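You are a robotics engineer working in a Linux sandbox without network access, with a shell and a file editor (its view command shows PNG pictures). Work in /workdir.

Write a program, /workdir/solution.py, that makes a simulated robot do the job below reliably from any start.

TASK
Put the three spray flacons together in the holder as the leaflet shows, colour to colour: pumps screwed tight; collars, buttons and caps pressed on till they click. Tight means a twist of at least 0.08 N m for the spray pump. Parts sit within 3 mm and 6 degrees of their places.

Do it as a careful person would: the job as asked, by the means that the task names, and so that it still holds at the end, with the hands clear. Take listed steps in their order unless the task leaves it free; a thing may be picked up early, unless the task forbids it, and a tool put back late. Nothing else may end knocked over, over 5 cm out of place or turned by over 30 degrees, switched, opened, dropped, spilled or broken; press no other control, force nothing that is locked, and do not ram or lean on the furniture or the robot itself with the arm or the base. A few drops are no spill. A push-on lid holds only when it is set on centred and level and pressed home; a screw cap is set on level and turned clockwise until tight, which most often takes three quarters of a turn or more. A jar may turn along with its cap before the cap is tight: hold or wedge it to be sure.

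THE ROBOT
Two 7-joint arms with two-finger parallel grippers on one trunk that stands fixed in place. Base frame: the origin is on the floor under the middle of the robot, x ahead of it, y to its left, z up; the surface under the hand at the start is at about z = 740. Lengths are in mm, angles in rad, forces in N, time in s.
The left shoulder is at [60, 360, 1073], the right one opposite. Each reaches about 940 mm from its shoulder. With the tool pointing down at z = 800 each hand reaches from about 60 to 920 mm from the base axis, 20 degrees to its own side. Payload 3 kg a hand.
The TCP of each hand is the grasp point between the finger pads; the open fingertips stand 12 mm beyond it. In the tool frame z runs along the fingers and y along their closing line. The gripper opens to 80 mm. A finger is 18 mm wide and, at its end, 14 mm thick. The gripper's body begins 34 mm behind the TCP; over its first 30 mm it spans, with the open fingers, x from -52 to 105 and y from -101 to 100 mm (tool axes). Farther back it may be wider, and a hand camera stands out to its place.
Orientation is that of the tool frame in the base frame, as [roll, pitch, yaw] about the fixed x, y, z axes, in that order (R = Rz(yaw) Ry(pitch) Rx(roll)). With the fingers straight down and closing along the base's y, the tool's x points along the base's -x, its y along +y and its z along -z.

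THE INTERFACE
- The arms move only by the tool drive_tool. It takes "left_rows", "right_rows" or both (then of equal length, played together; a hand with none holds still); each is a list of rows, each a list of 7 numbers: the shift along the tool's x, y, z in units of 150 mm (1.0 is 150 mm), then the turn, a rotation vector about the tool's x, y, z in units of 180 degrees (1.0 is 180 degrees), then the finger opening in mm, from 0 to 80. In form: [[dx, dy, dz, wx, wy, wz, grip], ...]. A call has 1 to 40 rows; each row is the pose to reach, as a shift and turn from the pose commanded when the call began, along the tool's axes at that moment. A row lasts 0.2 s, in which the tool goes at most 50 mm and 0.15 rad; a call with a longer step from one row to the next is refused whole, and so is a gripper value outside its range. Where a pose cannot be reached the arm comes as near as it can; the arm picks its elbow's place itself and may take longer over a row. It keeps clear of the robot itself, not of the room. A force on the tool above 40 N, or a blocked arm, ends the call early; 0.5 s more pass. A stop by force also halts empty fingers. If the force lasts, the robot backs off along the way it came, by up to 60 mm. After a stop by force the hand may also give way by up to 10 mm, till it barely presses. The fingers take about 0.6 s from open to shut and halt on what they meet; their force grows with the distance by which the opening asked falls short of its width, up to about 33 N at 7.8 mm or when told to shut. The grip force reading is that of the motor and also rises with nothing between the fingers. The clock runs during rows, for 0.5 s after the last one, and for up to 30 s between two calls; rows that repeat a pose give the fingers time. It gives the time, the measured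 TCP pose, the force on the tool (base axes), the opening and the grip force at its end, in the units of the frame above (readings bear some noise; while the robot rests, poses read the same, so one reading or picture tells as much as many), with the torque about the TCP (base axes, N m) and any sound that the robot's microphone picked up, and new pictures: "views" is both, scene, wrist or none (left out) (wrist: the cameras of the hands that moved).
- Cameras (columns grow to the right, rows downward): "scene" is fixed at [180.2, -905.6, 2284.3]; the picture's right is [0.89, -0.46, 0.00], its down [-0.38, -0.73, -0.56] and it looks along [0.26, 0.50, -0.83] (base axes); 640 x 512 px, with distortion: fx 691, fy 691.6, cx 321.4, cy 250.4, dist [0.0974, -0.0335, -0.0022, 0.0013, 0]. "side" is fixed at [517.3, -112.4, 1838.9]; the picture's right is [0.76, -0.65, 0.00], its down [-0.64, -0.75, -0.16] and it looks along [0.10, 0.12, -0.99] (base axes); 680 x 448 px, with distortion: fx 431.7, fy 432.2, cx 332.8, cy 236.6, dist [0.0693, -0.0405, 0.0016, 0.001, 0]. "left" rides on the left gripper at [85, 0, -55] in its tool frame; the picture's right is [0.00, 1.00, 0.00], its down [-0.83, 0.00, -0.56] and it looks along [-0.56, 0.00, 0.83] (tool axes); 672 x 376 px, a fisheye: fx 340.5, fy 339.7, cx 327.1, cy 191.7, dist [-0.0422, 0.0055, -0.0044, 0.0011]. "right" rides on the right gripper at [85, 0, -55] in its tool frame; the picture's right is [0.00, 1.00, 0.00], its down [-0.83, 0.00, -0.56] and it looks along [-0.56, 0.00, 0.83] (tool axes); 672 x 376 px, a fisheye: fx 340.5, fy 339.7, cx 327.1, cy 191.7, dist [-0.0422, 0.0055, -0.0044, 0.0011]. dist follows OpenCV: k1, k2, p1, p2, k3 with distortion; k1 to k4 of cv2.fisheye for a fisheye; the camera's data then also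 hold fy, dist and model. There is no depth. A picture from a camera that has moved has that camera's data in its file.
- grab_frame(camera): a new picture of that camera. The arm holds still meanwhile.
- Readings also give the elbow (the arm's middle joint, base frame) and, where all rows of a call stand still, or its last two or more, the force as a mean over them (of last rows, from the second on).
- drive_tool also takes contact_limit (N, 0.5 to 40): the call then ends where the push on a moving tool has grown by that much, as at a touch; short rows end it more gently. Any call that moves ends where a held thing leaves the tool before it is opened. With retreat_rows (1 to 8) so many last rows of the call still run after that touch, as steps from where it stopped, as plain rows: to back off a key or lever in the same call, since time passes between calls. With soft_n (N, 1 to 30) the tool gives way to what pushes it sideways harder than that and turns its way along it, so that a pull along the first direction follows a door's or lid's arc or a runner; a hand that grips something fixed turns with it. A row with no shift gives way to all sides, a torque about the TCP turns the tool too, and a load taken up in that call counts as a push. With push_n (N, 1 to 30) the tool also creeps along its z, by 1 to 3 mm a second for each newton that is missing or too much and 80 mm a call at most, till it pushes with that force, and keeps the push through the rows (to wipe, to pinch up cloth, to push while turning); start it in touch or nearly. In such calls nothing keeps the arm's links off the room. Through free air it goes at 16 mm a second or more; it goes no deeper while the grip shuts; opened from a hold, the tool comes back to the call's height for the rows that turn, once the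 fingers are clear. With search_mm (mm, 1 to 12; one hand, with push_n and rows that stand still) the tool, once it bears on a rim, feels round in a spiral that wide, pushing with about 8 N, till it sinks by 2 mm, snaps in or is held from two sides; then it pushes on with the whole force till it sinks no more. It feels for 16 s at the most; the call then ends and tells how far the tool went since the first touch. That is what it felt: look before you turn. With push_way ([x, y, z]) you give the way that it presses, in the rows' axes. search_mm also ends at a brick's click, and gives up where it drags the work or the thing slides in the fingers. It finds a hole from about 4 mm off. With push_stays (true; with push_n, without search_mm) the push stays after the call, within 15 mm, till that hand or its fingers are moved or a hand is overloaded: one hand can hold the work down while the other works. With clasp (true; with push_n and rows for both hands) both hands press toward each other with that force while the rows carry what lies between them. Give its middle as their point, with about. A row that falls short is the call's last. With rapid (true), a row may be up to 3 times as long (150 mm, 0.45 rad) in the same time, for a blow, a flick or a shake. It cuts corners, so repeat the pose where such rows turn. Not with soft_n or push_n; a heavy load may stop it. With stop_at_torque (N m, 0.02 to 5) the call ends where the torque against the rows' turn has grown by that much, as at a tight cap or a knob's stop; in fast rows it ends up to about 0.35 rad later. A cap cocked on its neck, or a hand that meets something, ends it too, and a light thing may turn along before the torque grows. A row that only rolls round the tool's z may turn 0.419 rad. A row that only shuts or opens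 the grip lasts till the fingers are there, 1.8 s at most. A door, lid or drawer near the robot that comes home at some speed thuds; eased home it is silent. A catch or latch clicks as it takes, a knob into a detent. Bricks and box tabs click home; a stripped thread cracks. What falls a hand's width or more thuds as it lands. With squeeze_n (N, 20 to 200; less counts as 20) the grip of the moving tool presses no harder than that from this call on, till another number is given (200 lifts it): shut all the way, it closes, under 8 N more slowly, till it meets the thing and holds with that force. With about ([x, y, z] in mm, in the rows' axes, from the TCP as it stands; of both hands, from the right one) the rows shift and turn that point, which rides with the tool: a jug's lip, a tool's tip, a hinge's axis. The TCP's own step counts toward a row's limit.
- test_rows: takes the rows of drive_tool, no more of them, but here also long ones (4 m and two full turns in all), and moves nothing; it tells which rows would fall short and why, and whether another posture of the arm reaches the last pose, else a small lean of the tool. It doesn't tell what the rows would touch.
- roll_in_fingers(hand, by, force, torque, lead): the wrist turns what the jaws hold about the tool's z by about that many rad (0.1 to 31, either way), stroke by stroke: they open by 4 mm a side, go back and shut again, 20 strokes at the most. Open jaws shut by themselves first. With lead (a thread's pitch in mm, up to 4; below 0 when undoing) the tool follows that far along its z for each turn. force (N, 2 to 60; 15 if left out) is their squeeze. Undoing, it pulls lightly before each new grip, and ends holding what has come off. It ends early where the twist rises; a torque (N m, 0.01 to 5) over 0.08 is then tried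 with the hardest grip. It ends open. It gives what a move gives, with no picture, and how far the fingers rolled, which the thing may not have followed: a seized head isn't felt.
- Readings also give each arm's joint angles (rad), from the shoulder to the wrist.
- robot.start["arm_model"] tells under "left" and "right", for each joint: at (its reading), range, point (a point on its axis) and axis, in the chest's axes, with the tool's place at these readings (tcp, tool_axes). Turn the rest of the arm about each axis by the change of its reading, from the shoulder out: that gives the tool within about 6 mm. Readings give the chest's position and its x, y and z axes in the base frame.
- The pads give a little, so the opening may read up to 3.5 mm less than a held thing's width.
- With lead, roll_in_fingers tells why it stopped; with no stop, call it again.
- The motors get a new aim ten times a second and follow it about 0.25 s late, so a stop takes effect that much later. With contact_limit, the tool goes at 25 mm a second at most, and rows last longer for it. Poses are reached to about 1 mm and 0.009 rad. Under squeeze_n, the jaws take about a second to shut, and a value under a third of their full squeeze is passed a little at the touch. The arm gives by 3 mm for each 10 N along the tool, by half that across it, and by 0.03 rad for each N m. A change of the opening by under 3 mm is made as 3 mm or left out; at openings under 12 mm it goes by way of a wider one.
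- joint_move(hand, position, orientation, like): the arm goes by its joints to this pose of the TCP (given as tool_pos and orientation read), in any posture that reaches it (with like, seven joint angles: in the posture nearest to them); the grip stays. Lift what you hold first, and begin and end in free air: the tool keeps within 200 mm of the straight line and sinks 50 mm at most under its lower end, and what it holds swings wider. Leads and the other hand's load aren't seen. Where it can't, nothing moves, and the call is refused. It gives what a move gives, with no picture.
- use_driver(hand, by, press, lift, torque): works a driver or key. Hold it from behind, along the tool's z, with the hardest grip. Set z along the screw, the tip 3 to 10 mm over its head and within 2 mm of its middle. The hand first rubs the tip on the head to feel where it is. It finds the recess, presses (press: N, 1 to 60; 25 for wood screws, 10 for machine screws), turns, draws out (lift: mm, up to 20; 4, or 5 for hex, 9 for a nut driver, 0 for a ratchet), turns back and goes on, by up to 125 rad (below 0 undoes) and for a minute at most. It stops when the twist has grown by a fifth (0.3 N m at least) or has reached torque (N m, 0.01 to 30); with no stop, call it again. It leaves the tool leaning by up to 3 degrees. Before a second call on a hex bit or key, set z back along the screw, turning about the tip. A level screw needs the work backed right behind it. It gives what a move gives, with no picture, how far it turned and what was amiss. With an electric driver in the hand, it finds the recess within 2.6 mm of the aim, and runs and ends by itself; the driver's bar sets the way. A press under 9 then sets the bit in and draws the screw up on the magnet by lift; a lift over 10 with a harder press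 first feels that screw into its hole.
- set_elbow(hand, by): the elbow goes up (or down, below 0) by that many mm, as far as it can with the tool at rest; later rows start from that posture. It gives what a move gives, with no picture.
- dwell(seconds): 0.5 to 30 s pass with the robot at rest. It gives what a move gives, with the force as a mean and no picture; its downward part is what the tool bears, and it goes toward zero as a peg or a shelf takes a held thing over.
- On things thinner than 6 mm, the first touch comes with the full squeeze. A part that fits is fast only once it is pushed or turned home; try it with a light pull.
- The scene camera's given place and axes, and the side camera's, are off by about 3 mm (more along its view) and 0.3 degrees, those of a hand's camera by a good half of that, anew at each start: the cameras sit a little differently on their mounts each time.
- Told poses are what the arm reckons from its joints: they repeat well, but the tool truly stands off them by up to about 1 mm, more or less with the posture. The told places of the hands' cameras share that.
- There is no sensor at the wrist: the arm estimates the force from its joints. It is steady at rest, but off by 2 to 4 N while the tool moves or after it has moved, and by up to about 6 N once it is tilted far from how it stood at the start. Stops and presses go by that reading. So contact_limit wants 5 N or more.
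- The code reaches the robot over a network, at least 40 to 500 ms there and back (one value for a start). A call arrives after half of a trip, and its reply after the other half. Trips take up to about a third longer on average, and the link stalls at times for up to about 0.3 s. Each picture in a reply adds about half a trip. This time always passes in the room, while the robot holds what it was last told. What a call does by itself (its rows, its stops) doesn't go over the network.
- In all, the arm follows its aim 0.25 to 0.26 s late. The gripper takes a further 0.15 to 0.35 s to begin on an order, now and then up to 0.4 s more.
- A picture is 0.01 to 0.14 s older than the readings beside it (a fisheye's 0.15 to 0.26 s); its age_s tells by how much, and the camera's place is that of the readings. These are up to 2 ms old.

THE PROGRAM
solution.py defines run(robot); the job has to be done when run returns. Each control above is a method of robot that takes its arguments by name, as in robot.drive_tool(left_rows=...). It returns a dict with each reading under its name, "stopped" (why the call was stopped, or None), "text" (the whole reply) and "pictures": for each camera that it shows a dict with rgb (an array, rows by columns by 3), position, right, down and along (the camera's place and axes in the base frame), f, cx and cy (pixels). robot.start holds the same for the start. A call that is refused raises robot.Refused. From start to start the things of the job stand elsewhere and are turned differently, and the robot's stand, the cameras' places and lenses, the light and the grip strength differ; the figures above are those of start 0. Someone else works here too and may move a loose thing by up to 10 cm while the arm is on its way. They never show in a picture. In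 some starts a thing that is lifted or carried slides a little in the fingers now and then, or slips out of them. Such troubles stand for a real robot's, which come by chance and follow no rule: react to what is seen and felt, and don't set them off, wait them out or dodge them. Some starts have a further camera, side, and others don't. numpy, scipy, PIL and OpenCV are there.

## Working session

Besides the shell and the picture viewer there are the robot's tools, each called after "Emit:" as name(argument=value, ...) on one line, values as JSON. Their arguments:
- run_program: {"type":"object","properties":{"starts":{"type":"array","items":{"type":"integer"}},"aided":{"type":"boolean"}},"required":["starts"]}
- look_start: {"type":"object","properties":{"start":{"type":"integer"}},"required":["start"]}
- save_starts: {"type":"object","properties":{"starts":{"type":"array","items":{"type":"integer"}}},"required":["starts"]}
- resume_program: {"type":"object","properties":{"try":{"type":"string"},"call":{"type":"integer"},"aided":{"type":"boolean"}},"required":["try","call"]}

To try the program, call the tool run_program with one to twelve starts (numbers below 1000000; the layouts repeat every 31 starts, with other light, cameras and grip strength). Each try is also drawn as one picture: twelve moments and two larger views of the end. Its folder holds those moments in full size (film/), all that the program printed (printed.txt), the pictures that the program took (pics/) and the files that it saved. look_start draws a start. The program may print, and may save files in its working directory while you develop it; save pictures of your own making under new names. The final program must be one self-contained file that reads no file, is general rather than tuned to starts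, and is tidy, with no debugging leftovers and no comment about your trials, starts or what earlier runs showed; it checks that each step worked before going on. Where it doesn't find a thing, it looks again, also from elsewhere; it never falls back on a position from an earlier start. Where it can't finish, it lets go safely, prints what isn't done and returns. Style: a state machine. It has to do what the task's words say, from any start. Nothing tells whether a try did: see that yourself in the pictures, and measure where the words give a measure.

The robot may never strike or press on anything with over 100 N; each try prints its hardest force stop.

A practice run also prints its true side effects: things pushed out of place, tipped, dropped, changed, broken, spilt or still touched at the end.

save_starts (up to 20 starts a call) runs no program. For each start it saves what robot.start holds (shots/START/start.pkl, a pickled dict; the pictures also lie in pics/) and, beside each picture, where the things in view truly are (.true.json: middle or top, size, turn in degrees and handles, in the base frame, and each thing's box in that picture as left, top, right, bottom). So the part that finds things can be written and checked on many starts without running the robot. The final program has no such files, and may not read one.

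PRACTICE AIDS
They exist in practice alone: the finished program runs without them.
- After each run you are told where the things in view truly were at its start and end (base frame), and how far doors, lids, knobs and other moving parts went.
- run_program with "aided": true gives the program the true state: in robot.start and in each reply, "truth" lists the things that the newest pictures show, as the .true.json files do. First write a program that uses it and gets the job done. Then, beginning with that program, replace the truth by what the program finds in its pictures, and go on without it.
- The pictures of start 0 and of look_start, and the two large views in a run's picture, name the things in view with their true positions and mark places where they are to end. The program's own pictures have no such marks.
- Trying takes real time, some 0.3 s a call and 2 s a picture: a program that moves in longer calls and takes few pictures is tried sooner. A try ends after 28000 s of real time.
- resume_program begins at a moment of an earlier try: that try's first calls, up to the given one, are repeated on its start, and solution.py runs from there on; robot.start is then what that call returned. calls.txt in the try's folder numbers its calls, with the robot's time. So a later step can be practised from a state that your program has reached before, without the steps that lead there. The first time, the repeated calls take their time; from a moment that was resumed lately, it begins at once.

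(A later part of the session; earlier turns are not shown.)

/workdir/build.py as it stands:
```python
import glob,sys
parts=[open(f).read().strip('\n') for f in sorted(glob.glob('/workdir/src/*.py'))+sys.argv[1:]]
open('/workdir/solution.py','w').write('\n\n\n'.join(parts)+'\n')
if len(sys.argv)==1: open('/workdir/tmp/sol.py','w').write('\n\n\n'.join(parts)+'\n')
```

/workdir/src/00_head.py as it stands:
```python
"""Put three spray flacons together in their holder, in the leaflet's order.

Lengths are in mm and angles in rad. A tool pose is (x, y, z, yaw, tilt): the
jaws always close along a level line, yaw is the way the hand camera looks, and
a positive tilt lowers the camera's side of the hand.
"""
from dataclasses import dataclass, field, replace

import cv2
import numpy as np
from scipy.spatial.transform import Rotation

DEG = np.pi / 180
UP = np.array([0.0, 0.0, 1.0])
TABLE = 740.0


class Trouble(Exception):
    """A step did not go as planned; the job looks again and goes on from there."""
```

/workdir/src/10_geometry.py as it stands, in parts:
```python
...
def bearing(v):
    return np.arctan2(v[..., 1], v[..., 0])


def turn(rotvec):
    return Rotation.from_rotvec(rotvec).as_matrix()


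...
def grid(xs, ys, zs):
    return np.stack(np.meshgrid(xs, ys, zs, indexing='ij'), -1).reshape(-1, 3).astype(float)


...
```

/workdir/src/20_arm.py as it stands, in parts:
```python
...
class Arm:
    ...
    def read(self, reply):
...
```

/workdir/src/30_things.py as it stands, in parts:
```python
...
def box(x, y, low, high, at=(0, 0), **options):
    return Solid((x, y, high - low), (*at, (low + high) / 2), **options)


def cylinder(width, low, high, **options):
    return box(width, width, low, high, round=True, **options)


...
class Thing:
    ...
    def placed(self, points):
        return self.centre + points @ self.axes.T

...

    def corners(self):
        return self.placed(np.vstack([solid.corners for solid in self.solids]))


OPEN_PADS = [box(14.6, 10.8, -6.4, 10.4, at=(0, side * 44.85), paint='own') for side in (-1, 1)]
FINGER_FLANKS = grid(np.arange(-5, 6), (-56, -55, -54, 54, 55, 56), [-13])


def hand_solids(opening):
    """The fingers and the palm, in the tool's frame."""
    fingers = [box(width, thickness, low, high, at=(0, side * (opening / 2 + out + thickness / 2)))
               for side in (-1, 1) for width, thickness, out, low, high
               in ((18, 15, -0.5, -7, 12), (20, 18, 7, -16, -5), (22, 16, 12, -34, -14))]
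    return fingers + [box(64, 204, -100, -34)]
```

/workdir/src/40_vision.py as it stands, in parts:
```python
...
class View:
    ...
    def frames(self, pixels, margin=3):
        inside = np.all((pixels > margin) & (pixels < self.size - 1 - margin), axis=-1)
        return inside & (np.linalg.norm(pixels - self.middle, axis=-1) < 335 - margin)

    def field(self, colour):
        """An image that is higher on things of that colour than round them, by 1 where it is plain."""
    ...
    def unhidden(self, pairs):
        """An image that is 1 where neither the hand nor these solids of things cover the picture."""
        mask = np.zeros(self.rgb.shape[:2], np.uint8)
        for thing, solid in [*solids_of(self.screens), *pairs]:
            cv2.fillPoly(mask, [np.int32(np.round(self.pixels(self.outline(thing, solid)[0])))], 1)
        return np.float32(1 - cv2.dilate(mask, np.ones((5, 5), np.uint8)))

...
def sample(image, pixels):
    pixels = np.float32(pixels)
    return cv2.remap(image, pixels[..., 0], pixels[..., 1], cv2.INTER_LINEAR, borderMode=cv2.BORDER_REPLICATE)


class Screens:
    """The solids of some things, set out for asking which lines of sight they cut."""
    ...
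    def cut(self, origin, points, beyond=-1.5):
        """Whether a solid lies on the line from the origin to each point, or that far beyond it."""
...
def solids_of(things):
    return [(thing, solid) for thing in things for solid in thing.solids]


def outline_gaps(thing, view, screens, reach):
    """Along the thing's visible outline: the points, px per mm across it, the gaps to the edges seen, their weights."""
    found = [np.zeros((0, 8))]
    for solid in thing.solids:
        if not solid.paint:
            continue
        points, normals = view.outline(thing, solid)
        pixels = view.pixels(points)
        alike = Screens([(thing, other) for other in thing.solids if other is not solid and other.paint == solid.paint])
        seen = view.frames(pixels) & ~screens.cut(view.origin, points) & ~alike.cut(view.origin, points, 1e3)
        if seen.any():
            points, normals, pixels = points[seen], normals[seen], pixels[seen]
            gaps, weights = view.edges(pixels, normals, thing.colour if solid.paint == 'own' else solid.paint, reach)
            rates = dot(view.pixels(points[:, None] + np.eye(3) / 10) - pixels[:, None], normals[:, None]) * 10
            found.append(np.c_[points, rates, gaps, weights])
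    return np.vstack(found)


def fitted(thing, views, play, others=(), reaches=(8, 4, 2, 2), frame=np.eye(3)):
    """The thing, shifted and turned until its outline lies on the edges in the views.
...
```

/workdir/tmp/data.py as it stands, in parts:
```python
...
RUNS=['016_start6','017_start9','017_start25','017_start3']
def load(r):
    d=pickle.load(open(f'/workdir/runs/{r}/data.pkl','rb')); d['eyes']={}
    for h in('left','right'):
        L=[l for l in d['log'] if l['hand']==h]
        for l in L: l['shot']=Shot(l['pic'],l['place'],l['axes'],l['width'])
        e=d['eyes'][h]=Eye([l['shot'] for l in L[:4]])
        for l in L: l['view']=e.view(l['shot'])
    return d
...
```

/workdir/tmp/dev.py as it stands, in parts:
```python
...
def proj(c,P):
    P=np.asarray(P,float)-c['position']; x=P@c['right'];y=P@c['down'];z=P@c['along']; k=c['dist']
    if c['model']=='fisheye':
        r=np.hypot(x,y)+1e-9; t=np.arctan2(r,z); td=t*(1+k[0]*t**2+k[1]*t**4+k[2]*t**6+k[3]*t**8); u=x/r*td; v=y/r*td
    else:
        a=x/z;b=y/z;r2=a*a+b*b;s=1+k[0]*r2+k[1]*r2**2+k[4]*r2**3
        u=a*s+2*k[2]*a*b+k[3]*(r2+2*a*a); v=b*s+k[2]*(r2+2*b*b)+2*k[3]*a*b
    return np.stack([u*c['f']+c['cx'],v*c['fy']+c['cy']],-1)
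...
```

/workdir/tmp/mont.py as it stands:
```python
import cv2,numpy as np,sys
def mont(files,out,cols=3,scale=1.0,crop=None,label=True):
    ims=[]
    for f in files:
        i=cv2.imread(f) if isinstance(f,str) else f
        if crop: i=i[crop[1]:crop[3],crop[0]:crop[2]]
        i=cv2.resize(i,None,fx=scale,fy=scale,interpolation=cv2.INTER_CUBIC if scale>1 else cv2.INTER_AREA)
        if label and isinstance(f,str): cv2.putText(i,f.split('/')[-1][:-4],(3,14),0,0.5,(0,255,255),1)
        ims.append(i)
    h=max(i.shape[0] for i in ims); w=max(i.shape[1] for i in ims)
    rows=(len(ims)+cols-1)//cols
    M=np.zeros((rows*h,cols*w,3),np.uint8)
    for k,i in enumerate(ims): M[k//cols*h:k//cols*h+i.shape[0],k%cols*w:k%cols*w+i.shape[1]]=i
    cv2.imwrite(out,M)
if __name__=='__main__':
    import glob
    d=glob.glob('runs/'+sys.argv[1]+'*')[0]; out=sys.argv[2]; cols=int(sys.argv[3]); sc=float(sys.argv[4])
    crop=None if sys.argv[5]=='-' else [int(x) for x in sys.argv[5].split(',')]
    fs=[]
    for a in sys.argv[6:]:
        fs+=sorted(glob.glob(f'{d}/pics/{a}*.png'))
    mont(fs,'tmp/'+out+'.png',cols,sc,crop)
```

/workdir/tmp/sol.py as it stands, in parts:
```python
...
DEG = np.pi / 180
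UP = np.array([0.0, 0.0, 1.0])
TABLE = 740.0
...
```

View /workdir/tmp/a.png

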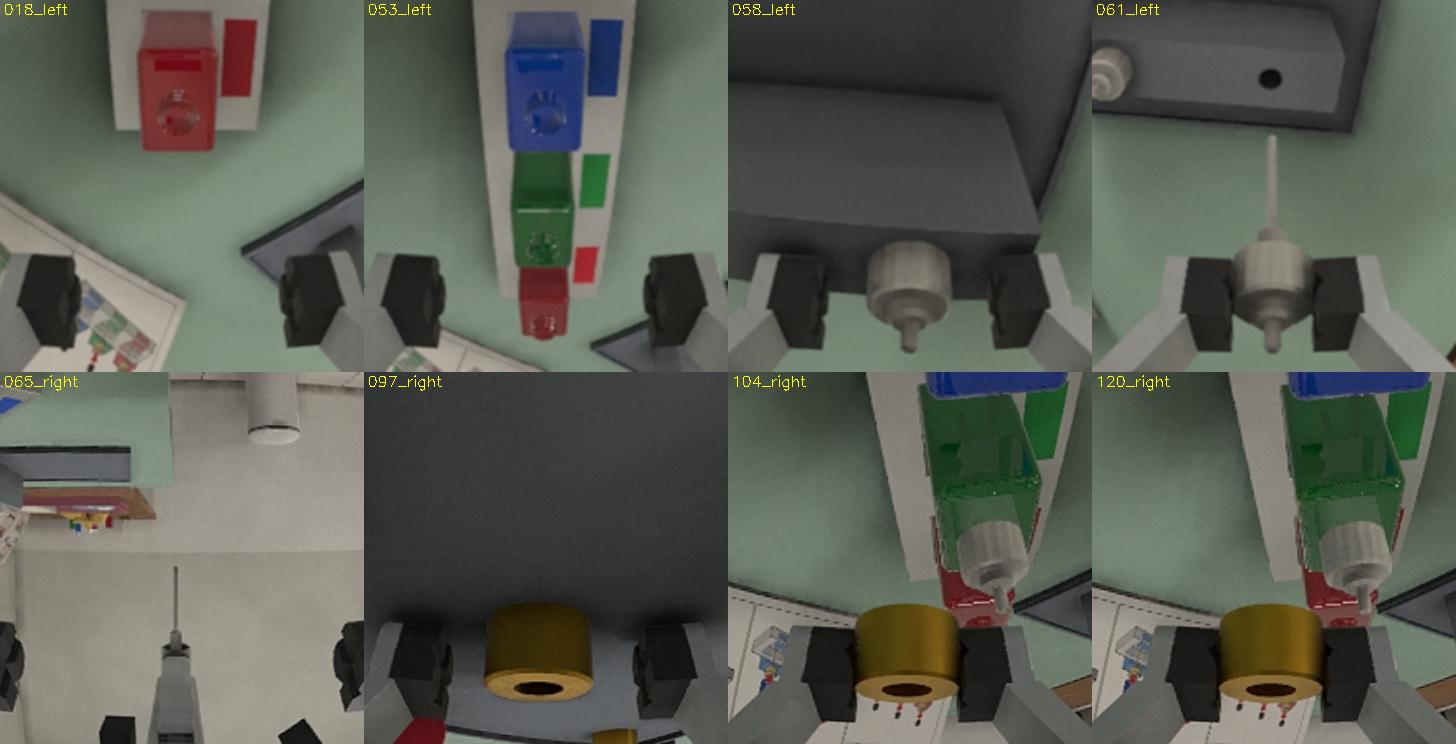

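```bash
cd /workdir && python - <<'E'
p='src/30_things.py'; s=open(p).read()
s=s.replace('''    def corners(self):
        return self.placed(np.vstack([solid.corners for solid in self.solids]))
''','''    def corners(self):
        return self.placed(np.vstack([solid.corners for solid in self.solids]))

    def __str__(self):
        return f'{self.colour} {self.name}'


@dataclass
class Kind:
    """A kind of part. Its z is up as it is mounted; its origin is the middle of the first solid, the one gripped."""
    colours: tuple
    solids: list
    seat: float                     # the height of that middle when the part is home
    mouth: float = 0.0              # how wide the opening at its lower end is


COLOURS = ('red', 'green', 'blue')
KINDS = {       # in the leaflet's order
    'flacon': Kind(COLOURS, [box(46, 30, -32, 32, paint='own', bevel=2), cylinder(14, 32, 43, paint='own')], 778),
    'pump': Kind(('white',) * 3, [cylinder(19.6, -6.5, 6.5, paint='own', bevel=0.6), cylinder(10, 6.5, 9.5, paint='own'),
                                  cylinder(4, 9.5, 16.5, paint='own'), cylinder(7, -19, -6.5),
                                  cylinder(3, -61.5, -19, paint='own')], 818),
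    'collar': Kind(('gold',) * 3, [cylinder(23.8, -8, 8, paint='own', bevel=0.5)], 818, mouth=20),
    'button': Kind(('black',) * 3, [cylinder(12.6, -6.75, 6.75, paint='own', bevel=0.5)], 836, mouth=7),
    'cap': Kind(COLOURS, [cylinder(30.2, -19, 19, paint='own', bevel=0.8)], 829, mouth=25),
}
POCKETS = [np.array([x, 5.0, 0.0]) for x in (-75, 0, 75)]
HOLDER_BODY = box(230, 72, 0, 26, paint='white')
PATCHES = [box(40, 15, 26, 26, at=(x, -23.5)) for x, _, _ in POCKETS]
TRAY = [box(280, 260, 0, 6, paint='own'), *(box(280, 4.5, 0, 9.5, at=(0, y)) for y in (-128, 128)),
        *(box(4.5, 260, 0, 9.5, at=(x, 0)) for x in (-138, 138))]
RACK = [box(190, 32, 0, 66)]
LEAFLET = [box(290, 430, 0, 0, at=(145, 0)),
           *(box(290 - 2 * x, 430, 0, (x + 10) / np.tan(25 * DEG), at=(145, 0)) for x in range(0, 136, 10))]
WALL = [box(2000, 600, 0, 600)]


def part(name, colour, centre, axes):
    return Thing(name, colour, KINDS[name].solids, np.array(centre, float), axes)


def standing(name, colour, solids, x, y, yaw):
    """Something that has its origin on the table."""
    return Thing(name, colour, solids, np.array([x, y, TABLE]), turn(yaw * UP))
''')
open(p,'w').write(s)
E
cat > src/50_survey.py <<'E'
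# ---------------------------------------------------------------- finding things

CELL = 2.5
MAP_X, MAP_Y = np.arange(380, 1120, CELL), np.arange(-760, 760, CELL)


class Overhead:
    """Maps of the table from above, each the mean over several views of one colour at one height."""

    def __init__(self, views):
        self.views, self.pixels = views, {}

    def map(self, colour, height, hidden=(), blank=0.0):
        if height not in self.pixels:
            points = grid(MAP_X, MAP_Y, [height]).reshape(len(MAP_X), len(MAP_Y), 3)
            self.pixels[height] = [(np.float32(pixels), view.frames(pixels))
                                   for view in self.views for pixels in [view.pixels(points)]]
        total, count = 0, 0
        for view, (pixels, framed) in zip(self.views, self.pixels[height]):
            seen = framed * sample(view.unhidden(hidden), pixels)
            total, count = total + seen * sample(view.field(colour), pixels), count + seen
        return np.float32(np.where(count > 1.5, total / (count + 1e-6), blank))


def footprints(things, shape, corner, cell, margin=0.0):
    """A map of how high the things reach over the table, each widened by the margin."""
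    heights = np.zeros(shape, np.float32)
    blocks = [thing.placed(solid.corners) for thing, solid in solids_of(things)]
    for block in sorted(blocks, key=lambda block: block[:, 2].max()):
        hull = cv2.convexHull(np.int32((block[:, :2] - corner)[:, ::-1] / cell * 16))
        top = float(block[:, 2].max() - TABLE)
        cv2.fillConvexPoly(heights, hull, top, shift=4)
        if margin:
            cv2.polylines(heights, [hull], True, top, int(round(2 * margin / cell)), shift=4)
    return heights


def covered(things, margin=0.0):
    return footprints(things, (len(MAP_X), len(MAP_Y)), (MAP_X[0], MAP_Y[0]), CELL, margin) > 0


def peaks(image, count, apart):
    """The highest points of a map, some way apart, as (x, y, value)."""
    image, found = image.copy(), []
    for _ in range(count):
        i, j = np.unravel_index(image.argmax(), image.shape)
        found.append((MAP_X[i], MAP_Y[j], image[i, j]))
        cv2.circle(image, (int(j), int(i)), int(apart / CELL), float(image.min()), -1)
    return found


def matches(layers, yaws, count=1):
    """The best places for a pattern, as (x, y, yaw, value).

    A layer is a map, the solids under which it should be high, and those under which it should be low.
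    """
    best = []
    for yaw in yaws:
        total = 0
        for image, high, low in layers:
            corner = np.array([-100, -100]) * CELL
            inside, outside = (footprints([standing('', '', solids, 0, 0, yaw)], (201, 201), corner, CELL) > 0
                               for solids in (high, low))
            outside &= ~inside
            total = total + cv2.filter2D(image, -1, inside / inside.sum() - outside / outside.sum()) / len(layers)
        best.append(total)
    best = np.array(best)
    return [(x, y, yaws[best[:, MAP_X == x, MAP_Y == y].argmax()], value) for x, y, value in peaks(best.max(0), count, 200)]


def find_furniture(overhead):
    """The leaflet, the trays, and for safety a wall beyond each end of the table."""
    grey = overhead.map('grey', TABLE + 6, blank=0.5)
    green = cv2.morphologyEx(np.uint8(grey < 0.3), cv2.MORPH_OPEN, np.ones((5, 5), np.uint8))
    rim = cv2.convexHull(max(cv2.findContours(green, cv2.RETR_EXTERNAL, cv2.CHAIN_APPROX_SIMPLE)[0], key=cv2.contourArea))
    table = cv2.fillConvexPoly(np.zeros_like(green), rim, 1) > 0
    ends = MAP_Y[table.any(0)][[0, -1]]
    things = [standing('wall', '', WALL, 700, y + np.sign(y) * 320, 0.0) for y in ends]

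    (x, y, yaw, value), = matches([(grey * (MAP_X > 800)[:, None], [box(50, 424, 0, 1, at=(25, 0))], [box(40, 464, 0, 1)])],
                                  np.arange(-30, 31, 2) * DEG)
    if value > 0.5:
        things.append(standing('leaflet', '', LEAFLET, x, y, yaw))
    grey = grey * table * ~covered(things)
    for x, y, yaw, value in matches([(grey, TRAY, [box(310, 290, 0, 1)])], np.arange(-90, 90, 5) * DEG, 2):
        if value > 0.4:
            tray = standing('tray', 'grey', [replace(TRAY[0], size=(280, 260, 9), middle=(0, 0, 4.5))], x, y, yaw)
            things.append(replace(fitted(tray, overhead.views, [5, 5, 0, 0, 0, 0.05]), solids=TRAY))
    return things, cv2.erode(np.uint8(table), np.ones((3, 3), np.uint8)) > 0
E
cat > tmp/s1.py <<'E'
from data import *
import time
ims=[]
for r in RUNS:
    d=load(r); V=[l['view'] for l in d['log'] if l['tag']=='survey']
    t=time.time(); o=Overhead(V); T,table=find_furniture(o); print(r,time.time()-t)
    for x in T: print('  ',x.name,x.centre,np.degrees(bearing(x.axes[:,0])).round(1),np.round(x.score,2))
    g=o.map('grey',746,blank=.5); im=cv2.cvtColor((g*200).astype(np.uint8),cv2.COLOR_GRAY2BGR)
    im[covered(T),2]=255; im[table,0]=120
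    ims.append(im[::-1,::-1])
mont(ims,'/workdir/tmp/a.png',2,1.2)
E
python build.py && cd tmp && OMP_NUM_THREADS=1 python s1.py
```

```text
016_start6 1.9305858612060547
   wall [ 700.  -972.5  740. ] 0.0 0.0
   wall [700. 935. 740.] 0.0 0.0
   leaflet [907.5 -50.  740. ] -2.0 0.0
   tray [ 702.45 -325.88  740.  ] -0.1 0.64
   tray [727.97 256.87 740.  ] 0.7 0.53
017_start9 1.6767795085906982
   wall [ 700. -825.  740.] 0.0 0.0
   wall [ 700.  1077.5  740. ] 0.0 0.0
   leaflet [ 802.5 -720.   740. ] 0.0 0.0
   tray [ 712.67 -180.71  740.  ] 1.4 0.57
   tray [719.66 455.07 740.  ] 15.1 0.59
017_start25 1.724735975265503
   wall [ 700.  -922.5  740. ] 0.0 0.0
   wall [700. 985. 740.] 0.0 0.0
   leaflet [930.    7.5 740. ] 10.0 0.0
   tray [ 702.57 -275.02  740.  ] -0.1 0.65
   tray [731.95 317.23 740.  ] 1.8 0.48
017_start3 1.6405737400054932
   wall [ 700. -975.  740.] 0.0 0.0
   wall [700. 935. 740.] 0.0 0.0
   leaflet [1002.5  -37.5  740. ] 10.0 0.0
   tray [ 752.3  -326.26  740.  ] -0.2 0.61
   tray [783.21 311.8  740.  ] -3.4 0.53
```

View /workdir/tmp/a.png

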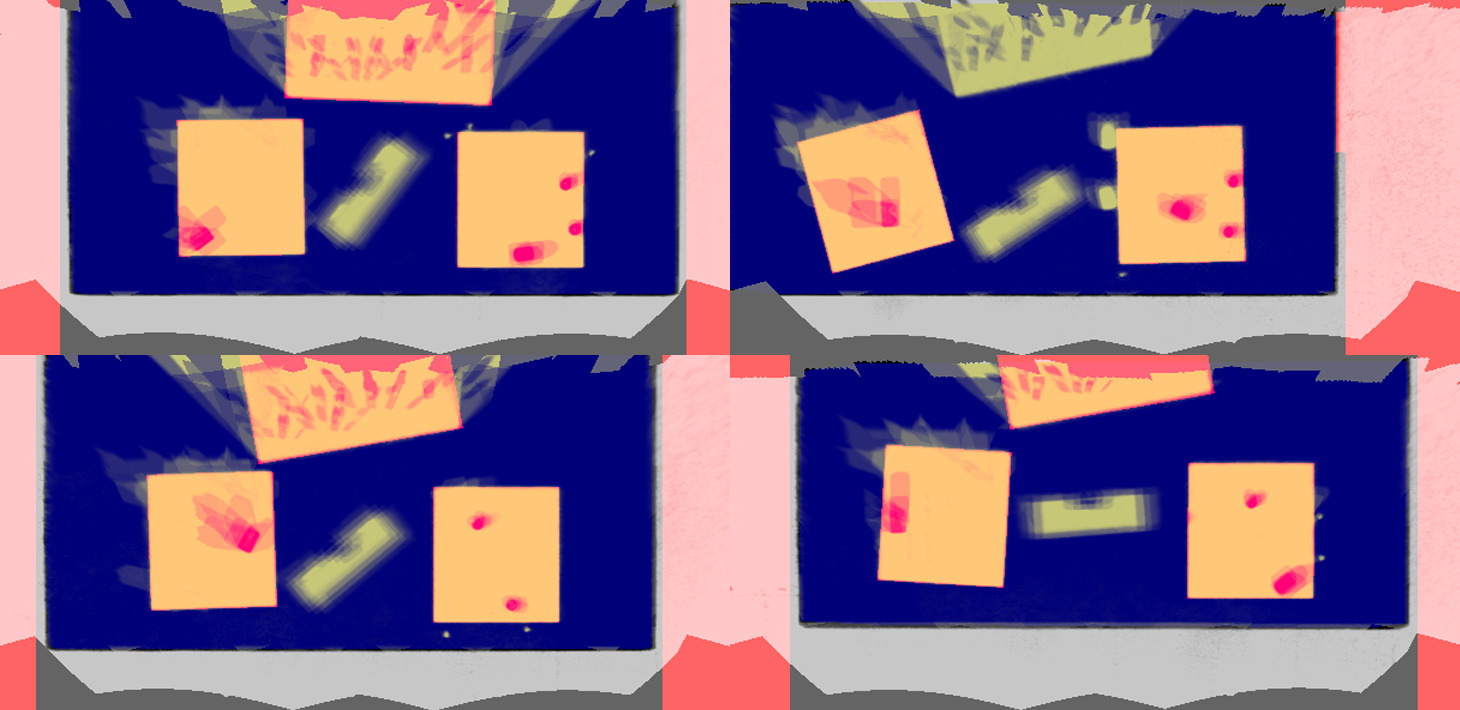

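```bash
cd /workdir && python - <<'E'
p='src/50_survey.py'; s=open(p).read()
a=s.index("    (x, y, yaw, value), = matches([(grey *"); b=s.index("    for x, y, yaw, value in matches([(grey, TRAY")
s=s[:a]+'''    pattern = (grey * table, [box(50, 424, 0, 1, at=(25, 0))], [box(40, 464, 0, 1)])
    (x, y, yaw, value), = matches([pattern], np.arange(-40, 41, 2) * DEG)
    if value > 0.6:
        things.append(standing('leaflet', '', LEAFLET, x, y, yaw))
    grey = grey * table * ~covered(things)
'''+s[b:]
s+='''

def nearest(views, point, count=4):
    """The views that show a point best."""
    hidden = [not view.frames(view.pixels(point), 12) or Screens(solids_of(view.screens)).cut(view.origin, point[None])[0]
              for view in views]
    ranges = [np.linalg.norm(view.origin - point) + 1e3 * out for view, out in zip(views, hidden)]
    return [views[k] for k in np.argsort(ranges)[:count]]


def find_holder(overhead, table, known=None, contents=()):
    """The holder, painted with its colour patches. Whatever stands in it helps to place it."""
    pale = np.clip(overhead.map('white', TABLE + 26), None, 40)
    pale = np.clip(pale - np.percentile(pale[table], 40), -1, 1) * table
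    grey = overhead.map('grey', TABLE + 26) * table
    found = []
    for x, y, yaw, _ in matches([(pale + grey, [HOLDER_BODY], [box(260, 102, 0, 1)])], np.arange(0, 180, 5) * DEG, 3):
        for flip in (0, np.pi):
            holder = known or standing('holder', '', [HOLDER_BODY], 0, 0, 0)
            holder = replace(holder, centre=np.array([x, y, TABLE]), axes=turn((yaw + flip) * UP))
            views = nearest(overhead.views, holder.centre)
            holder = fitted(holder, views, [6, 6, 0, 0, 0, 0.06])
            if not known:
                shares = np.array([[overhead.map(colour, TABLE + 26)[covered([replace(holder, solids=[patch])])].mean()
                                    for patch in PATCHES] for colour in COLOURS])
                order = max(permutations(range(3)), key=lambda order: shares[order, range(3)].sum())
                patches = [replace(patch, paint=COLOURS[k]) for patch, k in zip(PATCHES, order)]
                holder = replace(holder, solids=[HOLDER_BODY, *patches])
            found.append(fitted(holder, views, [3, 3, 0, 0, 0, 0.03], reaches=(5, 3, 2)))
    return found
'''
open(p,'w').write(s)
p='src/00_head.py'; s=open(p).read()
s=s.replace("field, replace\n","field, replace\nfrom itertools import permutations, product\n")
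open(p,'w').write(s)
E
cat > tmp/s1.py <<'E'
from data import *
import time
ims=[]
for r in RUNS:
    d=load(r); V=[l['view'] for l in d['log'] if l['tag']=='survey']
    t=time.time(); o=Overhead(V); T,table=find_furniture(o); print(r,time.time()-t)
    table&=~covered([t for t in T if t.name=='leaflet'])
    T+=find_holder(o,table); print(time.time()-t,[(t['centre'],t['yaw']) for t in d['truth'] if 'holder' in t['name']])
    for x in T[2:]: print('  ',x.name,x.centre,np.degrees(bearing(x.axes[:,0])).round(1),np.round(x.score,2),[s.paint for s in x.solids if x.name=='holder'])
    g=o.map('white',766); g=np.clip((g-np.percentile(g[table],40))/4+.5,0,1)
    b=o.map('black',750); b=np.clip((b-np.percentile(b[table],40))/6+.3,0,1)
    c=np.stack([o.map(k,760) for k in('blue','green','red')],-1)+o.map('gold',754)[...,None]*[0,1,1]
    for im in(g,b,c):
        im=(np.clip(im,0,1)*255).astype(np.uint8); ims.append((im if im.ndim==3 else cv2.cvtColor(im,cv2.COLOR_GRAY2BGR))[::-1,::-1])
mont(ims,'/workdir/tmp/a.png',3,.9)
E
python build.py && cd tmp && OMP_NUM_THREADS=1 python s1.py
```

```text
016_start6 1.9323773384094238
7.840346574783325 [([712.0, -11.0, 753.0], 142.0)]
   leaflet [907.5 -50.  740. ] -2.0 0.0 []
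   tray [ 702.45 -325.88  740.  ] -0.1 0.64 []
   tray [727.97 256.87 740.  ] 0.7 0.53 []
   holder [711.65 -12.73 740.  ] 142.3 0.66 ['white', 'red', 'green', 'blue']
   holder [711.55 -12.66 740.  ] -37.7 0.32 ['white', 'red', 'green', 'blue']
   holder [ 972.7  -615.25  740.  ] 0.1 0.01 ['white', 'red', 'green', 'blue']
   holder [ 972.7  -615.25  740.  ] -179.9 0.0 ['white', 'red', 'green', 'blue']
   holder [1037.06 -340.57  740.  ] 100.8 0.04 ['white', 'red', 'green', 'blue']
   holder [1036.92 -340.64  740.  ] -79.2 0.06 ['white', 'green', 'blue', 'red']
017_start9 1.9727201461791992
7.325525522232056 [([668.0, 145.0, 753.0], 123.0)]
   leaflet [957.5  82.5 740. ] 12.0 0.0 []
   tray [ 712.67 -180.71  740.  ] 1.4 0.57 []
   tray [719.66 455.07 740.  ] 15.1 0.59 []
   holder [667.42 143.73 740.  ] 123.0 0.72 ['white', 'red', 'green', 'blue']
   holder [667.43 143.68 740.  ] -57.0 0.38 ['white', 'red', 'green', 'blue']
   holder [1052.69  433.8   740.  ] 89.6 0.03 ['white', 'red', 'green', 'blue']
   holder [1052.67  433.81  740.  ] -90.4 0.02 ['white', 'green', 'blue', 'red']
   holder [969.84 682.49 740.  ] 179.1 0.15 ['white', 'red', 'green', 'blue']
   holder [969.84 682.49 740.  ] -0.9 0.14 ['white', 'red', 'green', 'blue']
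017_start25 1.6411173343658447
7.75306510925293 [([686.0, 37.0, 753.0], 130.0)]
   leaflet [930.    7.5 740. ] 10.0 0.0 []
   tray [ 702.57 -275.02  740.  ] -0.1 0.65 []
   tray [731.95 317.23 740.  ] 1.8 0.48 []
   holder [685.21  36.21 740.  ] 130.0 0.65 ['white', 'red', 'green', 'blue']
   holder [685.16  36.2  740.  ] -50.0 0.35 ['white', 'red', 'green', 'blue']
   holder [1052.38  341.31  740.  ] 75.9 0.03 ['white', 'red', 'green', 'blue']
   holder [1052.33  341.31  740.  ] -104.1 0.03 ['white', 'green', 'blue', 'red']
   holder [725.65 592.29 740.  ] 0.1 0.09 ['white', 'red', 'green', 'blue']
   holder [725.65 592.29 740.  ] -179.9 0.1 ['white', 'red', 'green', 'blue']
017_start3 1.9018571376800537
7.445822715759277 [([775.0, 11.0, 753.0], 94.0)]
   leaflet [1002.5  -37.5  740. ] 10.0 0.0 []
   tray [ 752.3  -326.26  740.  ] -0.2 0.61 []
   tray [783.21 311.8  740.  ] -3.4 0.53 []
   holder [774.6   10.11 740.  ] 94.0 0.54 ['white', 'red', 'green', 'blue']
   holder [774.8    9.71 740.  ] -86.0 0.24 ['white', 'red', 'green', 'blue']
   holder [ 970.75 -617.14  740.  ] -0.1 0.01 ['white', 'red', 'blue', 'green']
   holder [ 970.75 -617.13  740.  ] 180.0 0.01 ['white', 'red', 'green', 'blue']
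   holder [1030.12  301.73  740.  ] 89.6 0.01 ['white', 'red', 'green', 'blue']
   holder [1030.12  301.73  740.  ] -90.4 0.01 ['white', 'red', 'green', 'blue']
```

View /workdir/tmp/a.png

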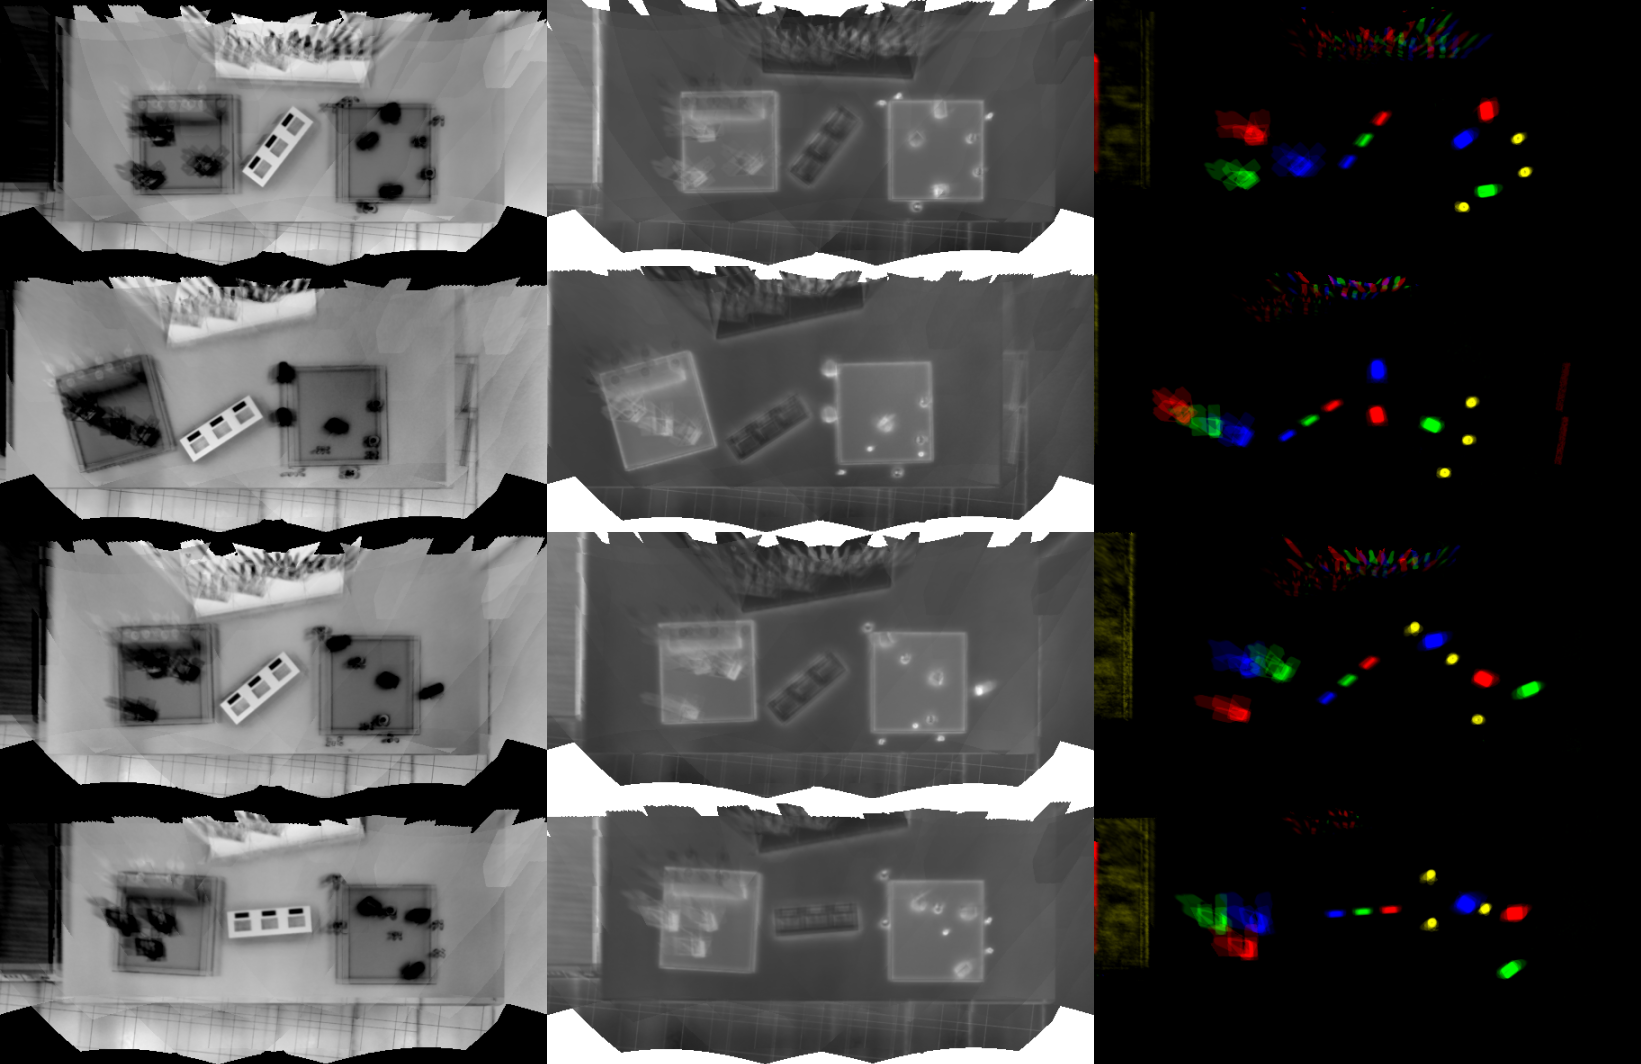

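```bash
cd /workdir && cat > tmp/t15.py <<'E'
import json,glob,numpy as np,dev
o=[]
for s in list(range(34))+[62]:
    T=json.load(open(f'/workdir/shots/{s}/pics/000_scene.true.json'))['things']; H=[t for t in T if 'holder' in t['name']]
    if not H: o.append('?'); continue
    H=H[0]; c=dev.load(f'/workdir/shots/{s}','000_scene'); a=np.radians(H['yaw']); u=np.array([np.cos(a),np.sin(a),0]); v=np.array([-u[1],u[0],0]); r=''
    for k in(-1,0,1):
        p=dev.proj(c,np.array(H['centre'])+k*75*u-23.5*v+[0,0,13]).round().astype(int); w=c['rgb'][p[1]-4:p[1]+5,p[0]-4:p[0]+5].reshape(-1,3).astype(float)
        e=np.stack([w[:,i]-np.delete(w,i,1).max(1) for i in range(3)]).max(1); r+='RGB'[e.argmax()] if e.max()>25 else '-'
    o.append(r)
print(o)
E
cd tmp && python t15.py; cd .. && python - <<'E'
p='src/40_vision.py'; s=open(p).read()
a=s.index("        alike = Screens("); b=s.index("        if seen.any():")
s=s[:a]+'''        seen = view.frames(pixels) & ~screens.cut(view.origin, points)
        for other in thing.solids:
            if other is not solid:
                seen &= ~Screens([(thing, other)]).cut(view.origin, points, 1e3 if other.paint == solid.paint else -1.5)
'''+s[b:]
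open(p,'w').write(s)
E
```

```text
Traceback (most recent call last):
  File "/workdir/tmp/t15.py", line 6, in <module>
    H=H[0]; c=dev.load(f'/workdir/shots/{s}','000_scene'); a=np.radians(H['yaw']); u=np.array([np.cos(a),np.sin(a),0]); v=np.array([-u[1],u[0],0]); r=''
              ~~~~~~~~^^^^^^^^^^^^^^^^^^^^^^^^^^^^^^^^^^^
  File "/workdir/tmp/dev.py", line 5, in load
    d=glob.glob(f'/workdir/runs/{run}*')[0] if not run.startswith('shots') else '/workdir/'+run
      ~~~~~~~~~~~~~~~~~~~~~~~~~~~~~~~~~~^^^
IndexError: list index out of range
```

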